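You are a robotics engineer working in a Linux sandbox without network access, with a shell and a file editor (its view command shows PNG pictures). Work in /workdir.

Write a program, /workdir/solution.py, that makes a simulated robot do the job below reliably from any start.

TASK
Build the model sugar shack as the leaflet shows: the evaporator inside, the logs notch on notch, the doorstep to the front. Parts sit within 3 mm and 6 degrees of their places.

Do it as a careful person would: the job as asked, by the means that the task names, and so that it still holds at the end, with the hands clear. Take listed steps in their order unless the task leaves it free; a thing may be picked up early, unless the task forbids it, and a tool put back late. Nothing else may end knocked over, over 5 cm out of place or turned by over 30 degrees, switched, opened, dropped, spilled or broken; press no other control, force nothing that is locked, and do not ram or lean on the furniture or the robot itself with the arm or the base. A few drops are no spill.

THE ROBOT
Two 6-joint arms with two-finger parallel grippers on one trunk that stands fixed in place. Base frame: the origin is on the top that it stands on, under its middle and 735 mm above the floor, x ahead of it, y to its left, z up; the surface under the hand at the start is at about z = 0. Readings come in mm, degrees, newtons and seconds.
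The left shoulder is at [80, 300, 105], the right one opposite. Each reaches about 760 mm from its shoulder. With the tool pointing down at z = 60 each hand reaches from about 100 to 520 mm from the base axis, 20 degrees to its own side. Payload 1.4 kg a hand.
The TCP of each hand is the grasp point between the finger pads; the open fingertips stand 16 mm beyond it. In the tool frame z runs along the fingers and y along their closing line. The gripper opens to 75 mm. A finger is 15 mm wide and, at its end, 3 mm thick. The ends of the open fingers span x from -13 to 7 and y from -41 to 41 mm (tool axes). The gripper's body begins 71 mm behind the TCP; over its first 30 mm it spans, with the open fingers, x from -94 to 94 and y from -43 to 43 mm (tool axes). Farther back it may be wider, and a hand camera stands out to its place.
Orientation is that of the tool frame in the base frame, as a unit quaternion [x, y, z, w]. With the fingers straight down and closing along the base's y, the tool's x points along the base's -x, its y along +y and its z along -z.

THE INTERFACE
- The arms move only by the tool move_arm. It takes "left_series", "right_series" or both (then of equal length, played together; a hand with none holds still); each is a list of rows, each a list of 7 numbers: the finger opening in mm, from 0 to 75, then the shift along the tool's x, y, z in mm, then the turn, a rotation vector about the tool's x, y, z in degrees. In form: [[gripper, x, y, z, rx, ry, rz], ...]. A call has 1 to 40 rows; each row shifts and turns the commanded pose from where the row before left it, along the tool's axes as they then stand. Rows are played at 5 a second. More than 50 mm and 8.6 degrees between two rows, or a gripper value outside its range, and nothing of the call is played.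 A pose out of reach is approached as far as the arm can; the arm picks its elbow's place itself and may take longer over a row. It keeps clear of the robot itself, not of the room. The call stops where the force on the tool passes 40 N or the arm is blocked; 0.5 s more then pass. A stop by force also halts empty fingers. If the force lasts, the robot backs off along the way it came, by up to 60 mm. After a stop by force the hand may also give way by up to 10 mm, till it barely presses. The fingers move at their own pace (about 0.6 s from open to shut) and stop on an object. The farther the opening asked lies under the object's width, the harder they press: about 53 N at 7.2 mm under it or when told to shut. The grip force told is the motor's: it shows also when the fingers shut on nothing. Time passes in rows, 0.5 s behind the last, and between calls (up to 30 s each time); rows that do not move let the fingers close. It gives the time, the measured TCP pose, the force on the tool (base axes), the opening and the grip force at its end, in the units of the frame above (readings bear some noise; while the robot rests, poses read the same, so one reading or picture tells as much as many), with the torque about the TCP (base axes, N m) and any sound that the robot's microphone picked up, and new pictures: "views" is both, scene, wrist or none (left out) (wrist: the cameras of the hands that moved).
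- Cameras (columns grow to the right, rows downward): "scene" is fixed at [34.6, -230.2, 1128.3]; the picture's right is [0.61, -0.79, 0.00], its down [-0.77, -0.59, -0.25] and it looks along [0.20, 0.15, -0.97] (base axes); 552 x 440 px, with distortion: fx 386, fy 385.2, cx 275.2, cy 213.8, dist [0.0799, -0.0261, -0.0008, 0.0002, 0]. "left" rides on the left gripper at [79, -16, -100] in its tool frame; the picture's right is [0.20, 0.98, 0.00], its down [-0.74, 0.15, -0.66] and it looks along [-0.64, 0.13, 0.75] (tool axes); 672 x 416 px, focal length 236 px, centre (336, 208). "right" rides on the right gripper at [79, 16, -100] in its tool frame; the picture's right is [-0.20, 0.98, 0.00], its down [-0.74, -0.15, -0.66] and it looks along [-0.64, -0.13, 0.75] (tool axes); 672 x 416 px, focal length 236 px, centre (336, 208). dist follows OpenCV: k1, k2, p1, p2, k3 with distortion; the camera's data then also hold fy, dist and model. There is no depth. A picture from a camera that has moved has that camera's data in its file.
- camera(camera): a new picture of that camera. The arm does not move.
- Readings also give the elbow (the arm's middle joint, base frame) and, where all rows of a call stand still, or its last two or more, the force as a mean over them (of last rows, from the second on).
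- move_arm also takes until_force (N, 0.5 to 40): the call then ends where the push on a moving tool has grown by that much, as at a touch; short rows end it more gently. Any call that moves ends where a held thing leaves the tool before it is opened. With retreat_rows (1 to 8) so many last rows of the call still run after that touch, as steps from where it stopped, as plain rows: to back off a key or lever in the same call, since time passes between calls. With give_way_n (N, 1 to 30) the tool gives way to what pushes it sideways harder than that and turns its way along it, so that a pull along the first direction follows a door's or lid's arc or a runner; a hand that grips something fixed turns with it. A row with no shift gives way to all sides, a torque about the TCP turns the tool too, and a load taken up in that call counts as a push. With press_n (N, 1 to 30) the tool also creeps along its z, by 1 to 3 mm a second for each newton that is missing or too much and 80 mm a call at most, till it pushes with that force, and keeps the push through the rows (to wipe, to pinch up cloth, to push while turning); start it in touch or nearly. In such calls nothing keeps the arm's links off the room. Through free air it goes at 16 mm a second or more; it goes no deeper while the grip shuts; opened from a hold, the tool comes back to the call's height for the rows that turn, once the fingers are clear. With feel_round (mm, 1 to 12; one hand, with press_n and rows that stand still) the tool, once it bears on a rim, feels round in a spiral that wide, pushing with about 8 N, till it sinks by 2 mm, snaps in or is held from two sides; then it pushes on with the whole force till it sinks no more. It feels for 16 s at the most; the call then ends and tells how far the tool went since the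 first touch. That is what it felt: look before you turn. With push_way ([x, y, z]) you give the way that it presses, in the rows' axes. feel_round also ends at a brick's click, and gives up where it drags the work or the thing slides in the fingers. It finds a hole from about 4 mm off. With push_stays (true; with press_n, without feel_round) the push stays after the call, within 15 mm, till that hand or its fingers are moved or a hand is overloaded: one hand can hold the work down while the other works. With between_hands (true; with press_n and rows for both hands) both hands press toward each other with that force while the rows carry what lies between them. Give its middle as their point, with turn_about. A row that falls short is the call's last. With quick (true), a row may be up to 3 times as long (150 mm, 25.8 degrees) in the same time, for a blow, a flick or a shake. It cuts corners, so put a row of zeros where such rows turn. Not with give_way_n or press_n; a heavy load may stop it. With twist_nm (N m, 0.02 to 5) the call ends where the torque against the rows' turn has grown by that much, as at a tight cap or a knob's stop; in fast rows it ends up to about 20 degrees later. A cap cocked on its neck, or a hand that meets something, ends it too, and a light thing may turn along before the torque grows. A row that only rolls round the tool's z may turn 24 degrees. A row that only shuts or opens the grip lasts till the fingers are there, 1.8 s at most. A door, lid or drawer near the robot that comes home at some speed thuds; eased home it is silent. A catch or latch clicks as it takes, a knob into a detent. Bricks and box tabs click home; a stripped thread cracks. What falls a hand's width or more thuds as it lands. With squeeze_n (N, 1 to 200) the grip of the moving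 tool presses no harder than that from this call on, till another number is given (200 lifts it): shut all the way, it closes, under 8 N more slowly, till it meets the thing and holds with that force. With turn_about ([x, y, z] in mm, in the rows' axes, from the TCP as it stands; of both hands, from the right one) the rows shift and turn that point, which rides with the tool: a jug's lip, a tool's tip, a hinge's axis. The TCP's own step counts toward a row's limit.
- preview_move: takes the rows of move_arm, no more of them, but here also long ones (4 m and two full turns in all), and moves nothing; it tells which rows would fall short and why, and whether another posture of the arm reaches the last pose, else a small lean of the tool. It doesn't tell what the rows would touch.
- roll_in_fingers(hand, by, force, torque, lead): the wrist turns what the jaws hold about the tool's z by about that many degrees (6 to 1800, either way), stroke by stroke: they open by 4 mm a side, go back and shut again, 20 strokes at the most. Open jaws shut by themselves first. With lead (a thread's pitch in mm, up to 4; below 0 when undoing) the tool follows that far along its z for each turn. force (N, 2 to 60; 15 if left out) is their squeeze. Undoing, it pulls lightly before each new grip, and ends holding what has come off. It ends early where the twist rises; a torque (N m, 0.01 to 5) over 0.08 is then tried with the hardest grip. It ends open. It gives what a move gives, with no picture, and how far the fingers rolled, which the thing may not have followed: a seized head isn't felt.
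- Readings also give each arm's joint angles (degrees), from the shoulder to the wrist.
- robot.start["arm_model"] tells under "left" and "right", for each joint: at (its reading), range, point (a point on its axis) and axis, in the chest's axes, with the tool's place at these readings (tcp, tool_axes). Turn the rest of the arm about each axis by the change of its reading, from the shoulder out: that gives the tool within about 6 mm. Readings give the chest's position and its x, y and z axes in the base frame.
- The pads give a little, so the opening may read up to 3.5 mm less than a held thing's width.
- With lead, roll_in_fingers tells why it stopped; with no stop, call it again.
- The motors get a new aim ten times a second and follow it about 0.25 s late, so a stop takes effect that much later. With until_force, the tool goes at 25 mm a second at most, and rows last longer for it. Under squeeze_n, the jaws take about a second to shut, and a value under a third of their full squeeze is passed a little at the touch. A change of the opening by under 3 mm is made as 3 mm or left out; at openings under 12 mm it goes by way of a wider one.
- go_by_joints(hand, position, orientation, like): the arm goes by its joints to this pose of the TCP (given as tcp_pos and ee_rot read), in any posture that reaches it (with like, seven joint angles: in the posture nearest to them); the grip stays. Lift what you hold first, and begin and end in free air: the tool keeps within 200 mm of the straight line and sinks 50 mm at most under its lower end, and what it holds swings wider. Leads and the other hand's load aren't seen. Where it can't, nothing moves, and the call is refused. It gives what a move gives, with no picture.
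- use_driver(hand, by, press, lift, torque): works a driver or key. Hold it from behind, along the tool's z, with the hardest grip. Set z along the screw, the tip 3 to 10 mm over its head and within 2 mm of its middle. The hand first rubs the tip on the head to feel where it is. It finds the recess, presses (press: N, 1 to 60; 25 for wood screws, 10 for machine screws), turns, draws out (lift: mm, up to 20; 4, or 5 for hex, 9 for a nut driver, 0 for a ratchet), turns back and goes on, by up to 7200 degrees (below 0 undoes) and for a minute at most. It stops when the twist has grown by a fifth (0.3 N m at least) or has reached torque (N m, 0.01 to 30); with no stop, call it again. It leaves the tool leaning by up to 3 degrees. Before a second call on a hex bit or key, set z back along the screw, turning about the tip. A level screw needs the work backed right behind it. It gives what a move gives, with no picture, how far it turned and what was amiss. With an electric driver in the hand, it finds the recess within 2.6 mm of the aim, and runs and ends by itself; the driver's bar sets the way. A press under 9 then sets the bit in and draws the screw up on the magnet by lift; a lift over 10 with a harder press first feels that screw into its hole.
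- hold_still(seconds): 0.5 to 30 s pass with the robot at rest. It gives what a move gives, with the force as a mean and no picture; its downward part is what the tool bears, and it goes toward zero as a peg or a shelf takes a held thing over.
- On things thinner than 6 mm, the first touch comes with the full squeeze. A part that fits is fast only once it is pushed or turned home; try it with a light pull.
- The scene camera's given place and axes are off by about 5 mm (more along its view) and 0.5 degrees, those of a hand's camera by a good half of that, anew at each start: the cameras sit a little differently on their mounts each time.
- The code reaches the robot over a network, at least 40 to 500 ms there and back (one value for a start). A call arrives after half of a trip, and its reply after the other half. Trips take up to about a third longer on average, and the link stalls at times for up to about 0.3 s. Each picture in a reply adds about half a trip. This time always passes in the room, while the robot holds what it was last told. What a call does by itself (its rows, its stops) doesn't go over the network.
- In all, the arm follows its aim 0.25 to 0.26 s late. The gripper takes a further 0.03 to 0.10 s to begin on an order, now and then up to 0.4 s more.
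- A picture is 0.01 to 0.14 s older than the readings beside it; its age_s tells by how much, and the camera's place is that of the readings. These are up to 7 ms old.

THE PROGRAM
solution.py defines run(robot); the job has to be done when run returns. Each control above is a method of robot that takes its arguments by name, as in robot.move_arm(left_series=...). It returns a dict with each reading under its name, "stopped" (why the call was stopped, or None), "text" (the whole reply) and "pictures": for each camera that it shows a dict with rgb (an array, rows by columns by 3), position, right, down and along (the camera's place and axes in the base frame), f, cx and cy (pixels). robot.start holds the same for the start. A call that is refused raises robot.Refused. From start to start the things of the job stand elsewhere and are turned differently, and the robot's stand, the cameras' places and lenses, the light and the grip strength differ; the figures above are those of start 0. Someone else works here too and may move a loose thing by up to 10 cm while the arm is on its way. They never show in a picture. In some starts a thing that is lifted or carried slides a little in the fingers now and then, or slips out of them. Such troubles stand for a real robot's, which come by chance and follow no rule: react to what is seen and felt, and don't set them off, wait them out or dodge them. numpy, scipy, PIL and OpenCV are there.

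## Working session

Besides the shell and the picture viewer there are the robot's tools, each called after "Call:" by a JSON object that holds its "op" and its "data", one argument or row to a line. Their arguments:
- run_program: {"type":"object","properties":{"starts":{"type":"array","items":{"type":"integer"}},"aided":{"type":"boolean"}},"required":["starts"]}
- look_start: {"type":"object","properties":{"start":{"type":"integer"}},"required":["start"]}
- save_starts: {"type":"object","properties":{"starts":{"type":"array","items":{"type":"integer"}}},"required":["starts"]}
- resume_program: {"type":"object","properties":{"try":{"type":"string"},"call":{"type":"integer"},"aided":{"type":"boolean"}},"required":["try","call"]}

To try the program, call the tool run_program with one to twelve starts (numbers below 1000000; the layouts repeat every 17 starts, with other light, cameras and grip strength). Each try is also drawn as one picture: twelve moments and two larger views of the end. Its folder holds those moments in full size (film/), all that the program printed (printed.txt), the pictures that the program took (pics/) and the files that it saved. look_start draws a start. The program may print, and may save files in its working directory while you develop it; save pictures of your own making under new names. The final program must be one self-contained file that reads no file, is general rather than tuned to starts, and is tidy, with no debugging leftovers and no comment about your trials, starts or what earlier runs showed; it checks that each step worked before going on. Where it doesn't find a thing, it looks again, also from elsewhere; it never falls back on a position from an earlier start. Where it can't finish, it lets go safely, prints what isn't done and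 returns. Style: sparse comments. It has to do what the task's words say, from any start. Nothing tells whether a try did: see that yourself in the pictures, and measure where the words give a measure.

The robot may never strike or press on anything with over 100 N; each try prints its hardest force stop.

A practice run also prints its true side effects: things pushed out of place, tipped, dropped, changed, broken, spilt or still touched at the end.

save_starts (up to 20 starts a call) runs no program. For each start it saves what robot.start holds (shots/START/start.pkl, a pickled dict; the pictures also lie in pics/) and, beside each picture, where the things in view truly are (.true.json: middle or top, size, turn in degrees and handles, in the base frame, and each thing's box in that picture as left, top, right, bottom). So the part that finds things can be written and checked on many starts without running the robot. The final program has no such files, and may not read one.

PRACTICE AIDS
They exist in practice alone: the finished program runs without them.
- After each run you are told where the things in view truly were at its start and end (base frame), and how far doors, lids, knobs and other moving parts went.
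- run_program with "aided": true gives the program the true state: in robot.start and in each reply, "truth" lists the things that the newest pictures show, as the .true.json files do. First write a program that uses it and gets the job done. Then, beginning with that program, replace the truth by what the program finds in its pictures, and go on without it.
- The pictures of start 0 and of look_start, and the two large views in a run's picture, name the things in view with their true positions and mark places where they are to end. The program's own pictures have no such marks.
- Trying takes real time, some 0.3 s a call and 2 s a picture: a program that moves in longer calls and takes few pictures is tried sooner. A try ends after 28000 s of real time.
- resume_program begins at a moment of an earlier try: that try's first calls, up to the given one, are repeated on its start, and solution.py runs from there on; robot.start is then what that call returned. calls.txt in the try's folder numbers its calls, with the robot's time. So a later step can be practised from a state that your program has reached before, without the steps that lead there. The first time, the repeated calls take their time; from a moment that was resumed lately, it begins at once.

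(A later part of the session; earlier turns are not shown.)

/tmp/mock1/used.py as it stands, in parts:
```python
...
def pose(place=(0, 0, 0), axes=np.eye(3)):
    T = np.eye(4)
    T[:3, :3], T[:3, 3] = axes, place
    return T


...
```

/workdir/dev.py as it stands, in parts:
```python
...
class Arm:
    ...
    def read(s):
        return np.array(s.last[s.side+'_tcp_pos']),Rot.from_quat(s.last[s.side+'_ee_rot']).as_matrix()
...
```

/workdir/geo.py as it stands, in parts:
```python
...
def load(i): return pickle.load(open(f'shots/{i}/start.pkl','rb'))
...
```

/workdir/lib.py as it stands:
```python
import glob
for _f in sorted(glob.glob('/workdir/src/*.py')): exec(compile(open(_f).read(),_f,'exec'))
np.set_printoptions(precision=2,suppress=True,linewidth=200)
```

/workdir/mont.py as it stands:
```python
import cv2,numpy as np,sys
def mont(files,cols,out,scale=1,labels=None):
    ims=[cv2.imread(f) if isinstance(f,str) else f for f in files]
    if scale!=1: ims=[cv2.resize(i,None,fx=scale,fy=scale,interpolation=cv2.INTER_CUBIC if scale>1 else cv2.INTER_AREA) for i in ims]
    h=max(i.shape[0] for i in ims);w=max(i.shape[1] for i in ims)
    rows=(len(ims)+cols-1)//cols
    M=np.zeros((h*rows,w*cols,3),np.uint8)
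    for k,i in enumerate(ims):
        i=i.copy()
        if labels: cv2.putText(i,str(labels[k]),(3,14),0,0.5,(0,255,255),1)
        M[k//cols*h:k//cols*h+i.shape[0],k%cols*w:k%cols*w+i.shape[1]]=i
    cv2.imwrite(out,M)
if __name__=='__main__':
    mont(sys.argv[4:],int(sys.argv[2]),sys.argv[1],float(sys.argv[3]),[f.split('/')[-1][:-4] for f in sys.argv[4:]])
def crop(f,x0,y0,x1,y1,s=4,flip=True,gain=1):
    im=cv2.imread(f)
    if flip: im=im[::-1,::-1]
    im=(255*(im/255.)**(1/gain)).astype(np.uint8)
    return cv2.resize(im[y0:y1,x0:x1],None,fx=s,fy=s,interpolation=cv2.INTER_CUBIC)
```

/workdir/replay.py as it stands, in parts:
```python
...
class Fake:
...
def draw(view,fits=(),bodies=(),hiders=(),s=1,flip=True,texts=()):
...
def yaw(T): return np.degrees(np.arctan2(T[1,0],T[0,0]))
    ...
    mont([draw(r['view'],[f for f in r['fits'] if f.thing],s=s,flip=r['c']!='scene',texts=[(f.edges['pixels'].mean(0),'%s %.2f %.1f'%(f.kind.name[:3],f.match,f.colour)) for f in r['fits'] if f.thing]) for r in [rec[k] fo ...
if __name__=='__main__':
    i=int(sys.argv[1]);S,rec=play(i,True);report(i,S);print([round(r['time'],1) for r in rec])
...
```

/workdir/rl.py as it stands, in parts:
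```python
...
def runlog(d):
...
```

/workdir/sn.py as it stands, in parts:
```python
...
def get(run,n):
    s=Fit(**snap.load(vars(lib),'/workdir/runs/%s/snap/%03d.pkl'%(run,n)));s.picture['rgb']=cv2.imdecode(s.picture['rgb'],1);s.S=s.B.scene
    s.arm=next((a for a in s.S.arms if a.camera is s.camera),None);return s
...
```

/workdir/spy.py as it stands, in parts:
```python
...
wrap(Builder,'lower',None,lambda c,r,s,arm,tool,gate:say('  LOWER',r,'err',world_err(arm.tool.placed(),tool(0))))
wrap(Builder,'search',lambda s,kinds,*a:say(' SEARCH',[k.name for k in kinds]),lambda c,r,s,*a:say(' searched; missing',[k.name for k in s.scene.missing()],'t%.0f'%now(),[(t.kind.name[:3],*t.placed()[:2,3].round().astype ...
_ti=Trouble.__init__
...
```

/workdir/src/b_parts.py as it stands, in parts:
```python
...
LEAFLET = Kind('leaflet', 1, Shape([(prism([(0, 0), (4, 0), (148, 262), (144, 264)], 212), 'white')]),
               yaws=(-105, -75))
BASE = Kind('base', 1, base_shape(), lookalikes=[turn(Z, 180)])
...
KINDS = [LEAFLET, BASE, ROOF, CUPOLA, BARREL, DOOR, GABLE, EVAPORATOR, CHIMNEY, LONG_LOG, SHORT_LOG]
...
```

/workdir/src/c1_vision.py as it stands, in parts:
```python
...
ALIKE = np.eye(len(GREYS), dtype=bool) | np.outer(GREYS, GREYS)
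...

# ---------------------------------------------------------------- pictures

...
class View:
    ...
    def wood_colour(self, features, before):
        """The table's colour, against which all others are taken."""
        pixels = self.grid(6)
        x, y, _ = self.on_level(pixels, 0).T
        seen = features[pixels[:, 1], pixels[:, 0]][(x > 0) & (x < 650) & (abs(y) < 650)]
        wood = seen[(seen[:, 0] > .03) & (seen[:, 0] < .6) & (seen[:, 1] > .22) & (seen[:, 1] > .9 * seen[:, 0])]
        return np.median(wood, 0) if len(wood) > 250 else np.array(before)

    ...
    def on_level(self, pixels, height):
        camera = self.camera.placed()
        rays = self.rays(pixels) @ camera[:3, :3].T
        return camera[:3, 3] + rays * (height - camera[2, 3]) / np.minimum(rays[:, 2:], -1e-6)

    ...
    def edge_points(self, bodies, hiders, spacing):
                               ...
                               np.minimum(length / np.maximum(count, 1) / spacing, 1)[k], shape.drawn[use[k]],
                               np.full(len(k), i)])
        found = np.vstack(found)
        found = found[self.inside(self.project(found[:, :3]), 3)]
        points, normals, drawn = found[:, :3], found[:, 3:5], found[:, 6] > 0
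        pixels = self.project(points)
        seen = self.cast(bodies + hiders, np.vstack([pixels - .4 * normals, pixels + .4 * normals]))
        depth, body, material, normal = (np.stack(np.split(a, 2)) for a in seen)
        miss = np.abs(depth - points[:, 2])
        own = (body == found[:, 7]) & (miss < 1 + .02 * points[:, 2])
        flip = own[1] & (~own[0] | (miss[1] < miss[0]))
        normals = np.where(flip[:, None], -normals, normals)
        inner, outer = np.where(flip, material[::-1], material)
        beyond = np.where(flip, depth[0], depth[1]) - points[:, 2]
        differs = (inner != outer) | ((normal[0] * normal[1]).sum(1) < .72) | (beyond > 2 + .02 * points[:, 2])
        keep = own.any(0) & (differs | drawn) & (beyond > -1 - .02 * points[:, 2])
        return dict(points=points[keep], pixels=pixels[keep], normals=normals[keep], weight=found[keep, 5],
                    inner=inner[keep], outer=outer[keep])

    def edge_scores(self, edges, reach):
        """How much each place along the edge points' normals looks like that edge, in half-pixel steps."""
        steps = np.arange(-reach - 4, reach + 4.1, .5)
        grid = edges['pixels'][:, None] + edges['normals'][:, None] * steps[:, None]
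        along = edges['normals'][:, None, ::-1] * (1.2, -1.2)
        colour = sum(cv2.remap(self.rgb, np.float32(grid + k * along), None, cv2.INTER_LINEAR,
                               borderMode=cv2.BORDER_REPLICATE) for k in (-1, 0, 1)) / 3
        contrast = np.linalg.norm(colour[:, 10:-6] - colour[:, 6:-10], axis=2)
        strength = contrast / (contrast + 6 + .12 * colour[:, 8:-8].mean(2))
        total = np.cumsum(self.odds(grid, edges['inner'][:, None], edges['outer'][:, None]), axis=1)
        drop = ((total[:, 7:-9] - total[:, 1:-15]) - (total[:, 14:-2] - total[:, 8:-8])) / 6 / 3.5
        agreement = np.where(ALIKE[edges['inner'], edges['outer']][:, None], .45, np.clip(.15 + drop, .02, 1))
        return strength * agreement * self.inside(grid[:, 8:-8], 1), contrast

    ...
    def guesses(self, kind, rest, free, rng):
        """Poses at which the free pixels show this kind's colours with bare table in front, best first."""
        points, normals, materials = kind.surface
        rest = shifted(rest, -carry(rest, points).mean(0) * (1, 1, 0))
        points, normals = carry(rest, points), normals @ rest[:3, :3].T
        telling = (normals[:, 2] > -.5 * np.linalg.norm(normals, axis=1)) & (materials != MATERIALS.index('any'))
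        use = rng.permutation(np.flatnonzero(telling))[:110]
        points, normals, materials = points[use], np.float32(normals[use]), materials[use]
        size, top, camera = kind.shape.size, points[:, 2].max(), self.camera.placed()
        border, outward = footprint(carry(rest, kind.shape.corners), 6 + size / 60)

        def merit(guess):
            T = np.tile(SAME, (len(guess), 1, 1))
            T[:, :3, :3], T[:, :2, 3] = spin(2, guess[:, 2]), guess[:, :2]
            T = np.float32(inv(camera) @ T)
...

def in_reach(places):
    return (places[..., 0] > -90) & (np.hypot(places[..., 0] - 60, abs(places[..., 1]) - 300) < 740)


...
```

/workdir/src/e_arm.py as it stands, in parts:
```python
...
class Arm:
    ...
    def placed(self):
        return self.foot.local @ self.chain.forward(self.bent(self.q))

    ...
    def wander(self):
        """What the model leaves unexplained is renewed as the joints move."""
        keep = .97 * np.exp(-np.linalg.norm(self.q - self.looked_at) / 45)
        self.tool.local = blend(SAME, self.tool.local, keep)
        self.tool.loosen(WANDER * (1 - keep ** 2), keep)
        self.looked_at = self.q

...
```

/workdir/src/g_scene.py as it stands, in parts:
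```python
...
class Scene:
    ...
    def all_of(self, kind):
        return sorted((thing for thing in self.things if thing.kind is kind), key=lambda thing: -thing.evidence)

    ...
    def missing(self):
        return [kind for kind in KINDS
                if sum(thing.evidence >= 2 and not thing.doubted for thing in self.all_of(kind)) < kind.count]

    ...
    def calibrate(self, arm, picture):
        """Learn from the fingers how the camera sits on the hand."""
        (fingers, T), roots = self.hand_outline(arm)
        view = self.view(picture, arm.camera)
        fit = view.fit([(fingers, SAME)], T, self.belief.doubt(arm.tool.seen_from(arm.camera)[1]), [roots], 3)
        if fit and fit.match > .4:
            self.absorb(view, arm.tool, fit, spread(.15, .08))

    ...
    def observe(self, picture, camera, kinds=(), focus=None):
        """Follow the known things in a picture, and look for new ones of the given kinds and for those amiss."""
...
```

View /workdir/view/a.png

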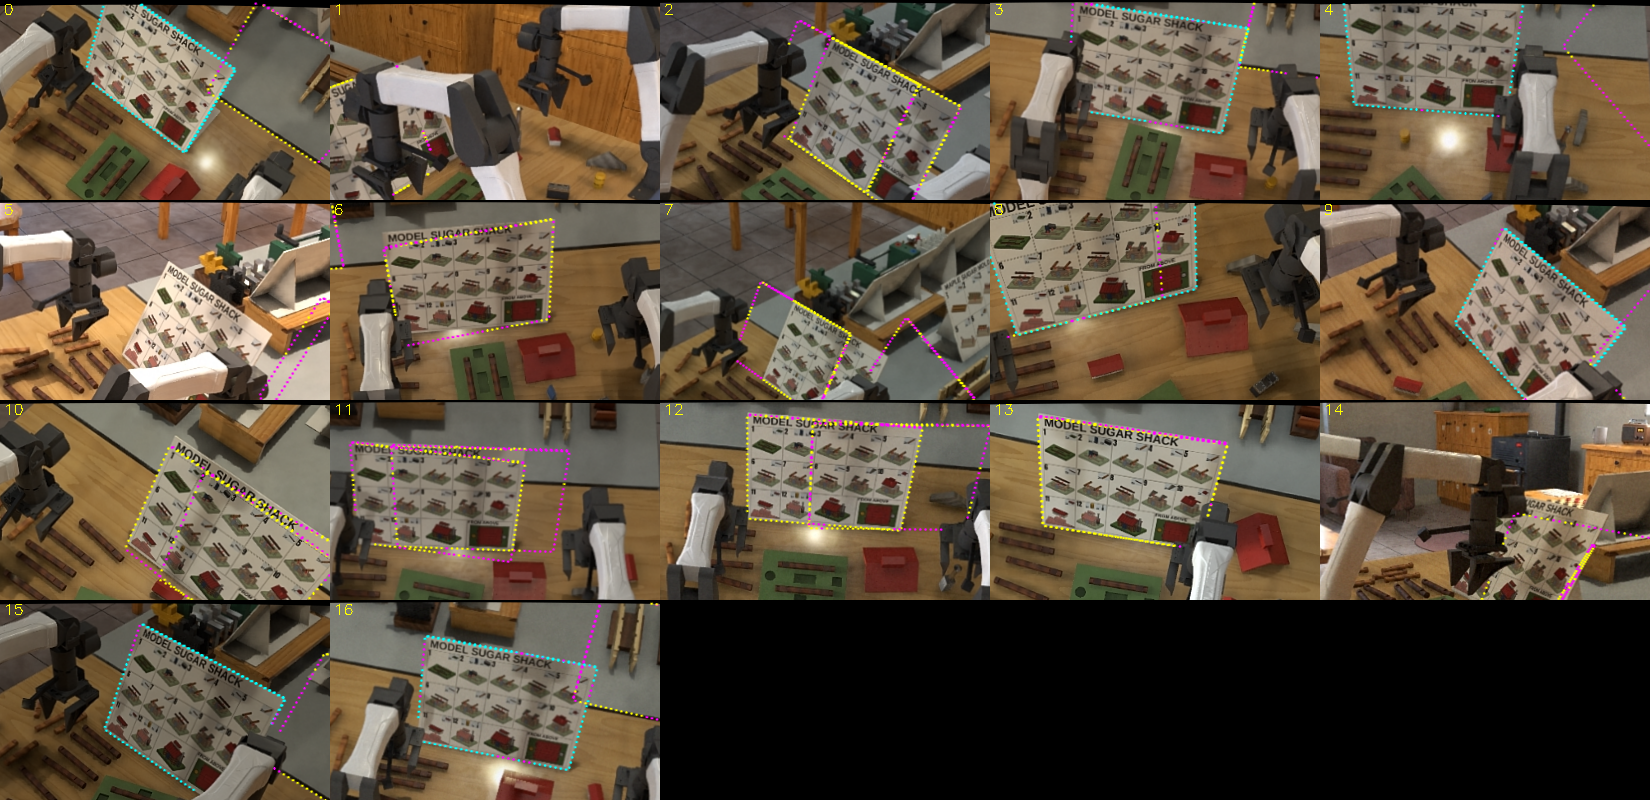

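```bash
cd /workdir && python3 - <<'EOF'
s=open('src/c1_vision.py').read()
s=s.replace("""        miss = np.abs(depth - points[:, 2])
        own = (body == found[:, 7]) & (miss < 1 + .02 * points[:, 2])
""","""        miss = np.abs(depth - points[:, 2])
        grazing = np.clip(abs((normal * points).sum(2)) / points[:, 2] * 5, .12, 1)
        own = (body == found[:, 7]) & (miss * grazing < 1 + .02 * points[:, 2])
""")
s=s.replace("""        agreement = np.where(ALIKE[edges['inner'], edges['outer']][:, None], .45, np.clip(.15 + drop, .02, 1))
""","""        least = np.where((edges['outer'] < 0) & ~over_table(self.on_level(edges['pixels'], 0)), .35, .02)[:, None]
        agreement = np.where(ALIKE[edges['inner'], edges['outer']][:, None], .45, np.clip(.15 + drop, least, 1))
""")
s=s.replace("""        x, y, _ = self.on_level(pixels, 0).T
        seen = features[pixels[:, 1], pixels[:, 0]][(x > 0) & (x < 650) & (abs(y) < 650)]
""","""        seen = features[pixels[:, 1], pixels[:, 0]][over_table(self.on_level(pixels, 0))]
""")
s=s.replace("""def in_reach(places):""","""def over_table(places):
    return (places[..., 0] > -40) & (places[..., 0] < 680) & (abs(places[..., 1]) < 680)


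def in_reach(places):""")
s=s.replace("""        use = rng.permutation(np.flatnonzero(telling))[:110]""","""        use = rng.permutation(np.flatnonzero(telling & (points[:, 2] < 110)))[:110]""")
open('src/c1_vision.py','w').write(s)
s=open('src/b_parts.py').read()
s=s.replace("""               yaws=(-105, -75))""","""               lookalikes=[pose(x * X) for x in (-83, -40, 40, 83)], yaws=(-100, -80))""")
open('src/b_parts.py','w').write(s)
EOF
cat > lt.py <<'EOF'
from replay import *
ims=[]
for i in range(17):
    st=geo.load(i);S=Scene(Fake(st));v=S.observe(st['pictures']['scene'],S.overhead,[LEAFLET])
    F=v.__dict__.get('fits',[]);L=S.all_of(LEAFLET);F.sort(key=lambda f:-f.score)
    print(i,[(t.placed()[:2,3].round().tolist(),round(yaw(t.placed()))) for t in L],[(float(round(f.match,2)),float(round(f.score,2)),float(round(f.share,1)),int(f.count)) for f in F[:2]])
    ims.append(draw(v,F[:1],flip=False)[0:200,150:480])
mont(ims,5,'view/a.png',1,list(range(17)))
EOF
python3 lt.py; cat > srv.py <<'EOF'
"replay the first search of runs through the present sources"
from sn import *
import sys,glob,re,time
from multiprocessing import Pool
def play(run,upto=None,keep=False):
    T=open(f'/workdir/runs/{run}/trace.txt').read();n=T[:T.index('searched')].count('look #')
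    import rl,pickle
    st=rl.runlog(f'/workdir/runs/{run}')[0][2];S=Scene(Fit(start=st));out=[];views={}
    for a in S.arms: S.calibrate(a,st['pictures'][a.side])
    S.observe(st['pictures']['scene'],S.overhead,[LEAFLET])
    for a in S.arms: S.observe(st['pictures'][a.side],a.camera,KINDS)
    for k in range(1,min(n,upto or n)+1):
        s=get(run,k)
        for a,b in zip(S.arms,s.S.arms): a.q,a.width=b.q,b.width
        arm=S.arms[s.S.arms.index(s.arm)];arm.wander();v=S.observe(s.picture,arm.camera,S.missing())
        out.append(S.missing())
        if keep: views[k]=v
        if not S.missing() and not upto: break
    print(run,'looks',k,'of',n,'last missing',[[x.name for x in m] for m in out[-2:]],'leaflet',[t.placed()[:2,3].round() for t in S.all_of(LEAFLET)],flush=True)
    return (S,views) if keep else None
if __name__=='__main__':
    with Pool(2) as p: p.map(play,[os.path.basename(d) for a in sys.argv[1:] for d in sorted(glob.glob(f'runs/{a}*'))],1)
EOF
time python3 srv.py 016
```

```text
0 [([570.0, 143.0], -93)] [(1.0, 0.46, 1.0, 135), (1.0, 0.45, 1.0, 131)]
1 [] [(0.5, 0.38, 0.3, 64), (0.56, 0.32, 0.9, 75)]
2 [([543.0, 138.0], -92)] [(0.82, 0.51, 1.0, 145), (0.82, 0.5, 1.0, 150)]
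3 [([505.0, 96.0], -92)] [(0.81, 0.3, 1.0, 118), (0.85, 0.29, 1.0, 113)]
4 [([562.0, -47.0], -91)] [(0.97, 0.45, 1.0, 63), (0.95, 0.45, 1.0, 63)]
5 [] [(0.54, 0.22, 0.8, 90), (0.53, 0.21, 0.8, 99)]
6 [([553.0, 50.0], -90)] [(0.7, 0.36, 0.7, 78), (0.68, 0.35, 0.7, 84)]
7 [([567.0, 34.0], -91)] [(1.0, 0.56, 0.8, 114), (1.0, 0.53, 0.8, 119)]
8 [([575.0, 13.0], -90)] [(0.92, 0.61, 0.9, 72), (0.93, 0.61, 0.9, 73)]
9 [([564.0, 27.0], -91)] [(0.99, 0.5, 1.0, 123), (0.99, 0.49, 1.0, 123)]
10 [] [(0.89, 0.39, 0.2, 106), (0.88, 0.39, 0.2, 103)]
11 [([519.0, 91.0], -89)] [(0.84, 0.29, 1.0, 127), (0.83, 0.28, 1.0, 130)]
12 [([564.0, 50.0], -89)] [(0.82, 0.46, 0.4, 87), (0.83, 0.46, 0.4, 92)]
13 [([558.0, -93.0], -87)] [(0.83, 0.36, 1.0, 128), (0.83, 0.35, 1.0, 126)]
14 [] []
15 [([542.0, 71.0], -90)] [(0.97, 0.52, 0.9, 115), (0.94, 0.52, 0.9, 120)]
16 [([562.0, 72.0], -90)] [(0.63, 0.33, 0.8, 108), (0.89, 0.33, 1.0, 130)]
016_start0 looks 8 of 12 last missing [['short log'], []] leaflet [array([552., 146.])]
016_start1 looks 12 of 38 last missing [['leaflet'], []] leaflet [array([564., 150.])]
016_start2 looks 5 of 33 last missing [['chimney'], []] leaflet [array([551., 132.])]
016_start11 looks 17 of 69 last missing [['gable'], []] leaflet [array([508.,  85.])]
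016_start3 looks 9 of 13 last missing [['gable'], []] leaflet [array([498.,  96.])]
016_start4 looks 9 of 13 last missing [['cupola'], []] leaflet [array([561., -69.])]
016_start7 looks 8 of 12 last missing [['short log'], []] leaflet [array([557.,  40.])]
016_start5 looks 69 of 69 last missing [['gable'], ['door', 'gable']] leaflet [array([556.,  60.])]
real	1m29.847s
user	2m24.824s
sys	0m0.867s
```

```bash
cd /workdir && ls && wc -l src/*.py && cat src/a_geom.py src/b_parts.py
```

```text
T5.txt
__pycache__
all.py
all.txt
an1.py
an2.py
an3.py
an4.py
an5.py
an6.py
an7.py
ba.py
base004.pkl
build.py
cal.py
cfg.py
chain0.py
col.pkl
col0.py
crops.py
dev.py
ev.py
fing.py
geo.py
kin.py
lib.py
lst.py
lt.py
meas.py
meas006.pkl
meas2.py
mock.py
mocktest.py
mont.py
old_geom.py
old_vision.py
pics
plantest.py
plot.py
puttest.py
replay.py
rerun.py
rl.py
runs
shots
sm.py
sn.py
snap.py
solution.py
spy.py
src
srv.py
start0
t1.py
t10.py
t11.py
t12.py
t2.py
t20.py
t3.py
t4.py
t5.py
t6.py
t7.py
t8.py
t9.py
trace.py
train.py
view
x006.pkl
x_dev.py
x_dither.py
x_id.py
x_id2.py
x_id3.py
x_survey.py
  205 src/a_geom.py
  149 src/b_parts.py
   30 src/c0_colour.py
  343 src/c1_vision.py
   78 src/d_belief.py
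  281 src/e_arm.py
  158 src/f_plan.py
  246 src/g_scene.py
  293 src/h_job.py
 1783 total
"""Builds the model sugar shack: finds the parts with the hand cameras and sets them in the leaflet's order."""
import itertools
from functools import cache
from types import SimpleNamespace as Fit

import cv2
import numpy as np
from scipy.linalg import block_diag
from scipy.spatial import ConvexHull
from scipy.spatial.transform import Rotation

# ---------------------------------------------------------------- poses (4 x 4, mm, degrees)

X, Y, Z = np.eye(3)
SAME = np.eye(4)


def pose(place=(0, 0, 0), axes=np.eye(3)):
    T = np.eye(4)
    T[:3, :3], T[:3, 3] = axes, place
    return T


def turn(axis, degrees):
    return pose(axes=Rotation.from_rotvec(np.asarray(axis, float) * degrees, degrees=True).as_matrix())


def spin(axis, degrees):
    """Rotation matrices about the x, y or z axis (0, 1, 2) for an array of angles."""
    a = np.radians(degrees)
    R = np.zeros(np.shape(a) + (3, 3))
    i, j = (axis + 1) % 3, (axis + 2) % 3
    R[..., axis, axis] = 1
    R[..., i, i] = R[..., j, j] = np.cos(a)
    R[..., j, i], R[..., i, j] = np.sin(a), -np.sin(a)
    return R


def aligned(a, b):
    """The least turn that takes direction a to direction b."""
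    axis = np.cross(a, b)
    sine = np.linalg.norm(axis)
    return turn(axis / sine if sine > 1e-9 else X, np.degrees(np.arctan2(sine, np.dot(a, b))))


def inv(T):
    return pose(-T[:3, :3].T @ T[:3, 3], T[:3, :3].T)


def carry(T, points):
    return np.asarray(points, float) @ np.swapaxes(T[..., :3, :3], -1, -2) + T[..., None, :3, 3]


def shifted(T, by):
    T = T.copy()
    T[..., :3, 3] += by
    return T


def twist_pose(v):
    return pose(v[:3], Rotation.from_rotvec(v[3:]).as_matrix())


def pose_twist(T):
    return np.r_[T[:3, 3], Rotation.from_matrix(T[:3, :3]).as_rotvec()]


def adjoint(T):
    A = np.zeros((6, 6))
    A[:3, :3] = A[3:, 3:] = T[:3, :3]
    A[:3, 3:] = np.cross(T[:3, 3], T[:3, :3].T).T
    return A


def gap(A, B):
    """Distance and angle between two poses."""
    v = pose_twist(inv(A) @ B)
    return np.linalg.norm(v[:3]), np.degrees(np.linalg.norm(v[3:]))


def blend(A, B, share):
    return A @ twist_pose(pose_twist(inv(A) @ B) * share)


def spread(mm, degrees, axes=SAME):
    """Covariance of a pose from its standard deviations along the given axes."""
    A = adjoint(axes)
    return A * np.r_[np.broadcast_to(mm, 3), np.radians(np.broadcast_to(degrees, 3))] ** 2 @ A.T


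# ---------------------------------------------------------------- shapes

def box(x, y, z):
    spans = [s if isinstance(s, tuple) else (-s, s) for s in (x, y, z)]
    return np.array(list(itertools.product(*spans)), float)


def prism(outline, x):
    return np.array([(end, y, z) for end in (x if isinstance(x, tuple) else (-x, x)) for y, z in outline], float)


def ring(radius, z, sides=16):
    a = (np.arange(sides) + .5) * 2 * np.pi / sides
    return np.c_[radius * np.cos(a), radius * np.sin(a), np.full(sides, z)]


def lathe(*profile, sides=16):
    return np.vstack([ring(radius, z, sides) for radius, z in profile])


def rim(x, y, z):
    return np.array([(x[0], y[0], z), (x[1], y[0], z), (x[1], y[1], z), (x[0], y[1], z)], float)


class Shape:
    """A union of convex solids (corner points, material), with outlines drawn on upward faces."""

    def __init__(self, solids, outlines=()):
        self.solids = [(np.asarray(points, float), MATERIALS.index(material)) for points, material in solids]
        self.corners = np.vstack([points for points, _ in self.solids] + list(outlines))
        planes, self.first, face_material, edges, sides = [], [], [], [], []
        offset = 0
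        for points, material in self.solids:
            equations = ConvexHull(points).equations
            equations = equations[np.unique(equations.round(4) + 0., axis=0, return_index=True)[1]]
            on = np.abs(points @ equations[:, :3].T + equations[:, 3]) < 1e-3
            for a, b in zip(*np.nonzero(np.triu(on.T.astype(int) @ on == 2, 1))):
                edges.append(np.flatnonzero(on[:, a] & on[:, b]) + offset)
                sides.append((equations[a, :3], equations[b, :3]))
            self.first.append(len(planes))
            planes += list(equations)
            face_material += [material] * len(equations)
            offset += len(points)
        solid_edges = len(edges)
        for outline in outlines:
            edges += [(offset + i, offset + (i + 1) % len(outline)) for i in range(len(outline))]
            sides += [(Z, Z)] * len(outline)
            offset += len(outline)
        self.planes, self.edges, self.sides = np.array(planes), np.array(edges), np.array(sides)
        self.face_material = np.array(face_material)
        boxes = [np.c_[np.r_[np.eye(3), -np.eye(3)], np.r_[-points.max(0), points.min(0)]] for points, _ in self.solids]
        self.walls = np.vstack([np.r_[a, b] for a, b in zip(np.split(self.planes, self.first[1:]), boxes)])
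        self.drawn = np.arange(len(edges)) >= solid_edges
        self.sharp = self.drawn | ((self.sides[:, 0] * self.sides[:, 1]).sum(1) < .72)
        self.size = np.linalg.norm(np.ptp(self.corners, axis=0))

    def cast(self, origin, rays):
        """Depth and face of each ray's first hit (inf for a miss)."""
        slope = rays @ self.planes[:, :3].T
        slope[slope == 0] = 1e-12
        t = -(self.planes[:, :3] @ origin + self.planes[:, 3]) / slope
        entering = np.where(slope < 0, t, -np.inf)
        enter = np.maximum.reduceat(entering, self.first, axis=1)
        leave = np.minimum.reduceat(np.where(slope > 0, t, np.inf), self.first, axis=1)
        depth = np.where((enter < leave) & (enter > 0), enter, np.inf).min(1)
        return depth, (entering == depth[:, None]).argmax(1)

    def distance(self, points):
        """How far points are outside the shape (a lower bound; below zero inside)."""
        heights = self.walls[:, :3] @ points.T + self.walls[:, 3:]
        return np.min([part.max(0) for part in np.split(heights, self.first[1:] + 6 * np.arange(1, len(self.first)))], 0)

    def scatter(self, count):
        """Points spread over the surface, with their normals (as long as their share of area) and materials."""
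        faces, normals, materials = [], [], []
        for points, material in self.solids:
            hull = ConvexHull(points)
            faces += list(points[hull.simplices])
            normals += list(hull.equations[:, :3])
            materials += [material] * len(hull.simplices)
        faces = np.array(faces)
        total = np.cumsum(np.linalg.norm(np.cross(faces[:, 1] - faces[:, 0], faces[:, 2] - faces[:, 0]), axis=1)) / 2
        k = np.searchsorted(total, (np.arange(count) + .5) * total[-1] / count)
        points = (faces[k] * np.random.default_rng(0).dirichlet((1.3,) * 3, count)[..., None]).sum(1)
        normals, materials = np.array(normals)[k], np.array(materials)[k]
        bare = self.distance(points + .3 * normals) > 0
        return points[bare], normals[bare] * total[-1] / count, materials[bare]

    def skin(self, spacing, count):
        """Points along the edges and on the faces."""
        lines = [np.linspace(a, b, 2 + int(np.linalg.norm(b - a) / spacing)) for a, b in self.corners[self.edges]]
        points = np.vstack(lines + [self.scatter(count)[0]])
        return points[np.unique((points * 2 / spacing).round(), axis=0, return_index=True)[1]]


class Obstacles:
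    """The table and bodies (shape, pose) on it."""

    def __init__(self, bodies):
        corners = [carry(T, shape.corners) for shape, T in bodies]
        self.bodies = [(shape, inv(T)) for shape, T in bodies]
        self.low, self.high = np.array([c.min(0) for c in corners]), np.array([c.max(0) for c in corners])

    def clearance(self, balls, radii, most, table=True):
        """The room, up to most, that each set of balls has."""
        points, radii = balls.reshape(-1, 3), np.broadcast_to(radii, balls.shape[:2]).ravel()
        room = np.minimum(points[:, 2] - radii if table else np.inf + radii, most)
        low, high = points - (radii + most)[:, None], points + (radii + most)[:, None]
        for i in np.flatnonzero(((self.low < high.max(0)) & (self.high > low.min(0))).all(1)):
            near = np.flatnonzero(low[:, 2] < self.high[i, 2])
            near = near[((low[near] < self.high[i]) & (high[near] > self.low[i])).all(1)]
            if len(near):
                shape, back = self.bodies[i]
                room[near] = np.minimum(room[near], shape.distance(carry(back, points[near])) - radii[near])
        return room.reshape(balls.shape[:2]).min(1)
# ---------------------------------------------------------------- the kit

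MATERIALS = ['table', 'light wood', 'dark wood', 'green', 'red', 'blue', 'yellow', 'grey', 'dark', 'white', 'steel',
             'any']
TIP = 16
FINGER = [(TIP, -6, 3), (-10, -27, 7.5), (-32, -45, 17), (-50, -62, 24), (-62, -92, 25)]  # z, far x, thickness
HALF_TURNS = [SAME, turn(Z, 180)]
LOG_TURNS = HALF_TURNS + [turn(X, 180), turn(Y, 180)]


class Kind:
    """A kind of part. A pinch is (middle, closing axis, width, depths of the fingertips past the middle, cost)."""

    def __init__(self, name, count, shape, symmetries=(SAME,), pinches=(), lookalikes=(), yaws=(0, 360), skews=()):
        self.name, self.count, self.shape, self.yaws = name, count, shape, yaws
        self.symmetries, self.lookalikes = np.array(symmetries), lookalikes
        self.hull, self.surface = Shape([(shape.corners, 'grey')]), shape.scatter(500)
        self.skin = shape.skin(7, 200)
        volumes = [ConvexHull(points).volume for points, _ in shape.solids]
        self.middle = np.average([points.mean(0) for points, _ in shape.solids], 0, volumes)
        self.downs = self.stable_sides() if pinches else -Z[None]
        self.rests = [self.laid(aligned(down, -Z)) for i, down in enumerate(self.downs)
                      if not (self.symmetries[:, :3, :3] @ down @ self.downs[:i].T > .96).any()]
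        self.grips = [grip for pinch in pinches for grip in self.pinched(*pinch, skews)]
        self.grasps, self.picks, self.costs = (np.array([getattr(grip, name) for grip in self.grips])
                                               for name in ('grasp', 'pick', 'cost'))

    def pinched(self, middle, axis, width, depths, cost, skews):
        """Tool poses for a pinch. Out of level reach the hand picks askew, and the part tips into the pads."""
        pads = np.array([(x, y, z) for z, far, _ in FINGER for x in (far, far / 2, 7) for y in (-width / 2, width / 2)])
        pads = np.vstack(np.linspace(pads[:-6], pads[6:], 9))
        for side, angle, depth in itertools.product((1, -1), range(0, 360, 10), depths):
            grasp = pose(middle) @ aligned(Y, side * np.array(axis, float)) @ turn(Y, angle) @ pose((depth - TIP) * Z)
            if self.shape.distance(carry(grasp, pads)).min() < -.5:
                continue
            for skew in [0] + [s * skew for skew in skews for s in (-1, 1) if grasp[2, 2] < -.7]:
                tipped = pose(middle) @ turn(np.cross(axis, Z), skew) @ pose(np.negative(middle))
                yield Fit(grasp=grasp, pick=tipped @ grasp, width=width, span=width + .6 * abs(skew),
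                          cost=cost + .3 * (1 - depth / max(depths)) + .5 * bool(skew))

    def stable_sides(self):
        """The directions that can point down as it lies on the table, upright first."""
        planes = self.hull.planes
        feet = self.middle - planes[:, :3] * (planes[:, :3] @ self.middle + planes[:, 3])[:, None]
        beyond = np.where(planes[:, :3] @ planes[:, :3].T < .995, feet @ planes[:, :3].T + planes[:, 3], -1)
        downs = planes[beyond.max(1) < -.3, :3]
        return downs[np.argsort(downs[:, 2])]

    def laid(self, T):
        """The nearest pose in which it lies on the table."""
        downs = self.downs @ T[:3, :3].T
        T = pose(T[:3, 3]) @ aligned(downs[downs[:, 2].argmin()], -Z) @ pose(axes=T[:3, :3])
        return shifted(T, -Z * carry(T, self.shape.corners)[:, 2].min())


def log_solids(half, notch, material, sill=False):
    body = [tuple(corner) for corner in ring(9 / np.cos(np.pi / 12), 0, 12)[:, :2]]
    neck = [(s * y, t * z) for s in (-1, 1) for t in (-1, 1) for y, z in ((9, 2.41), (7.75, 4.5))]
    if sill:
        body, neck = ([(y, z) for y, z in outline if z > 0] + [(9, 0), (-9, 0)] for outline in (body, neck))
    solids = [prism(body, notch - 10)]
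    for s in (-1, 1):
        solids += [prism(body, (s * (notch + 10), s * half)), prism(neck, (s * (notch - 10), s * (notch + 10)))]
    return [(points, material) for points in solids]


def log_kind(name, half, notch, material, offsets):
    pinches = [((x, 0, 0), turn(X, roll)[:3, 1], 18, (0, 2, 4, 6), abs(x) / 60)
               for roll in range(0, 180, 30) for x in offsets]
    lookalikes = [pose(x * X) for x in (-36, -16, 16, 36)] + [turn(X, roll) for roll in range(30, 180, 30)]
    return Kind(name, 6, Shape(log_solids(half, notch, material)), LOG_TURNS, pinches, lookalikes)


def base_shape():
    sills = [(points + (4, y, 22), material) for y in (-34, 34)
             for points, material in log_solids(75, 54, 'dark wood', sill=True)]
    pockets = [rim((-25, 33), (-13, 13), 22), rim((-20, 12), (-65.3, -45.3), 22), rim((75, 101), (-13, 13), 22),
               ring(14, 22) - 88 * X]
    return Shape([(box(112, 74, (0, 22)), 'green')] + sills, pockets)


def gable_shape():
    solids = [prism([(-55, 4.5), (55, 4.5), (55, 10.5), (0, 49), (-55, 10.5)], 9), box(9, 24, (0, 4.5)),
              box(9, (44, 55), (0, 4.5)), box(9, (-55, -44), (0, 4.5))]
    return Shape([(points, 'grey') for points in solids])


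def roof_shape():
    def slab(side, width, top, bottom):
        return [corner for t in (top, bottom) for corner in
                ((0, 50.3 - 1.22 * t), (side * (width - .573 * t), 50.3 - .7 * width - .819 * t))]

    solids = [box(29, 11, (42, 66))]
    for side in (-1, 1):
        solids.append(prism(slab(side, 64, 0, 3), 69))
        solids += [prism(slab(side, 61.3, 3, 9), (end * 65, end * 69)) for end in (-1, 1)]
    return Shape([(points, 'red') for points in solids])


def around(step):
    return [turn(Z, angle) for angle in range(0, 360, step)]


LEAFLET = Kind('leaflet', 1, Shape([(prism([(0, 0), (4, 0), (148, 262), (144, 264)], 212), 'white')]),
               lookalikes=[pose(x * X) for x in (-83, -40, 40, 83)], yaws=(-100, -80))
BASE = Kind('base', 1, base_shape(), lookalikes=[turn(Z, 180)])
ROOF = Kind('roof', 1, roof_shape(), HALF_TURNS, [((0, 0, 58), Y, 22, (6, 11), 0)], skews=(7,))
CUPOLA = Kind('cupola', 1, Shape([(box(33.2, 16.1, (0, 19.5)), 'white'),
                                  (prism([(-18, 19.5), (18, 19.5), (0, 30)], 37.2), 'red')]),
              HALF_TURNS, [((0, 0, 19), Y, 36, (7, 12), 0)], skews=(8, 15))
GABLE = Kind('gable', 2, gable_shape(), HALF_TURNS,
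             [((0, y, z), X, 18, (6, 14), abs(y) / 60) for y, z in ((0, 30), (-18, 22), (18, 22))],
             skews=(8, 14, 20, 26))
LONG_LOG = log_kind('long log', 75, 54, 'dark wood', (0, -12, 12, -22, 22, -32, 32))
SHORT_LOG = log_kind('short log', 55, 34, 'light wood', (0, -12, 12))
CHIMNEY = Kind('chimney', 1, Shape([(box(11.8, 11.8, (0, 58)), 'grey'), (lathe((6.5, 58), (6.5, 132)), 'any'),
                                    (lathe((10, 132), (1, 139.3)), 'steel')]), around(90),
               [((0, 0, 46), axis, 23.6, (6, 14), 0) for axis in (X, Y)]
               + [((0, 0, z), T[:3, 0], width, (6, 12), cost) for T in around(15)[:12]
                  for z, width, cost in ((80, 13, .3), (100, 13, .4), (112, 13, .5), (120, 13, .5), (132, 20, 1.5))],
               around(30)[1:3])
EVAPORATOR = Kind('evaporator', 1, Shape([(box(27.9, 11.7, (0, 26)), 'dark'), (box(27, 11.4, (26, 33.7)), 'steel')]),
                  HALF_TURNS, [((0, 0, 22), Y, 23.4, (4, 8), 0), ((0, 0, 22), X, 55.8, (4, 8), .2)])
DOOR = Kind('door', 1, Shape([(box(14.8, 8.9, (0, 11.2)), 'grey'), (box(14.8, (1.2, 8.9), (11.2, 56)), 'blue')]),
            pinches=[((0, 5, 46), Y, 7.7, (4, 9), .2), ((0, 5, 42), X, 29.6, (4, 14), 0)],
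            lookalikes=[pose((0, 10, 0)) @ turn(Z, 180)])
BARREL = Kind('barrel', 1, Shape([(lathe((11.6, 0), (13, 2.7), (13, 37.3), (11.6, 40), sides=24), 'yellow')]),
              around(30), [((0, 0, 27), T[:3, 0], 26, (4, 11), 0) for T in around(30)[:6]])
KINDS = [LEAFLET, BASE, ROOF, CUPOLA, BARREL, DOOR, GABLE, EVAPORATOR, CHIMNEY, LONG_LOG, SHORT_LOG]


class Step:
    """A part's place on the base, how deep it goes into what holds it, and from which side it comes."""

    def __init__(self, kind, place, depth, yaw=0, away=0 * Z):
        self.kind, self.seat, self.depth, self.away = kind, pose(place) @ turn(Z, yaw), depth, away
        self.thing = None


def leaflet_steps():
    floor = 15
    steps = [Step(DOOR, (-4, -55.3, floor), 22 - floor), Step(EVAPORATOR, (4, 0, floor), 22 - floor)]
    for z in (31, 49, 67):
        steps += [Step(SHORT_LOG, (4 + x, 0, z), 4.5, 90) for x in (-54, 54)]
        steps += [Step(LONG_LOG, (4, y, z + 9), 4.5) for y in (34, -34)]
    steps += [Step(GABLE, (4 + x, 0, 76), 4.5) for x in (-54, 54)]
    return steps + [Step(ROOF, (4, 0, 79), 8), Step(CUPOLA, (4, 0, 129.3), 16),
                    Step(BARREL, (-88, 0, floor), 22 - floor, away=-X),
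                    Step(CHIMNEY, (88, 0, floor), 22 - floor, away=X)]
```

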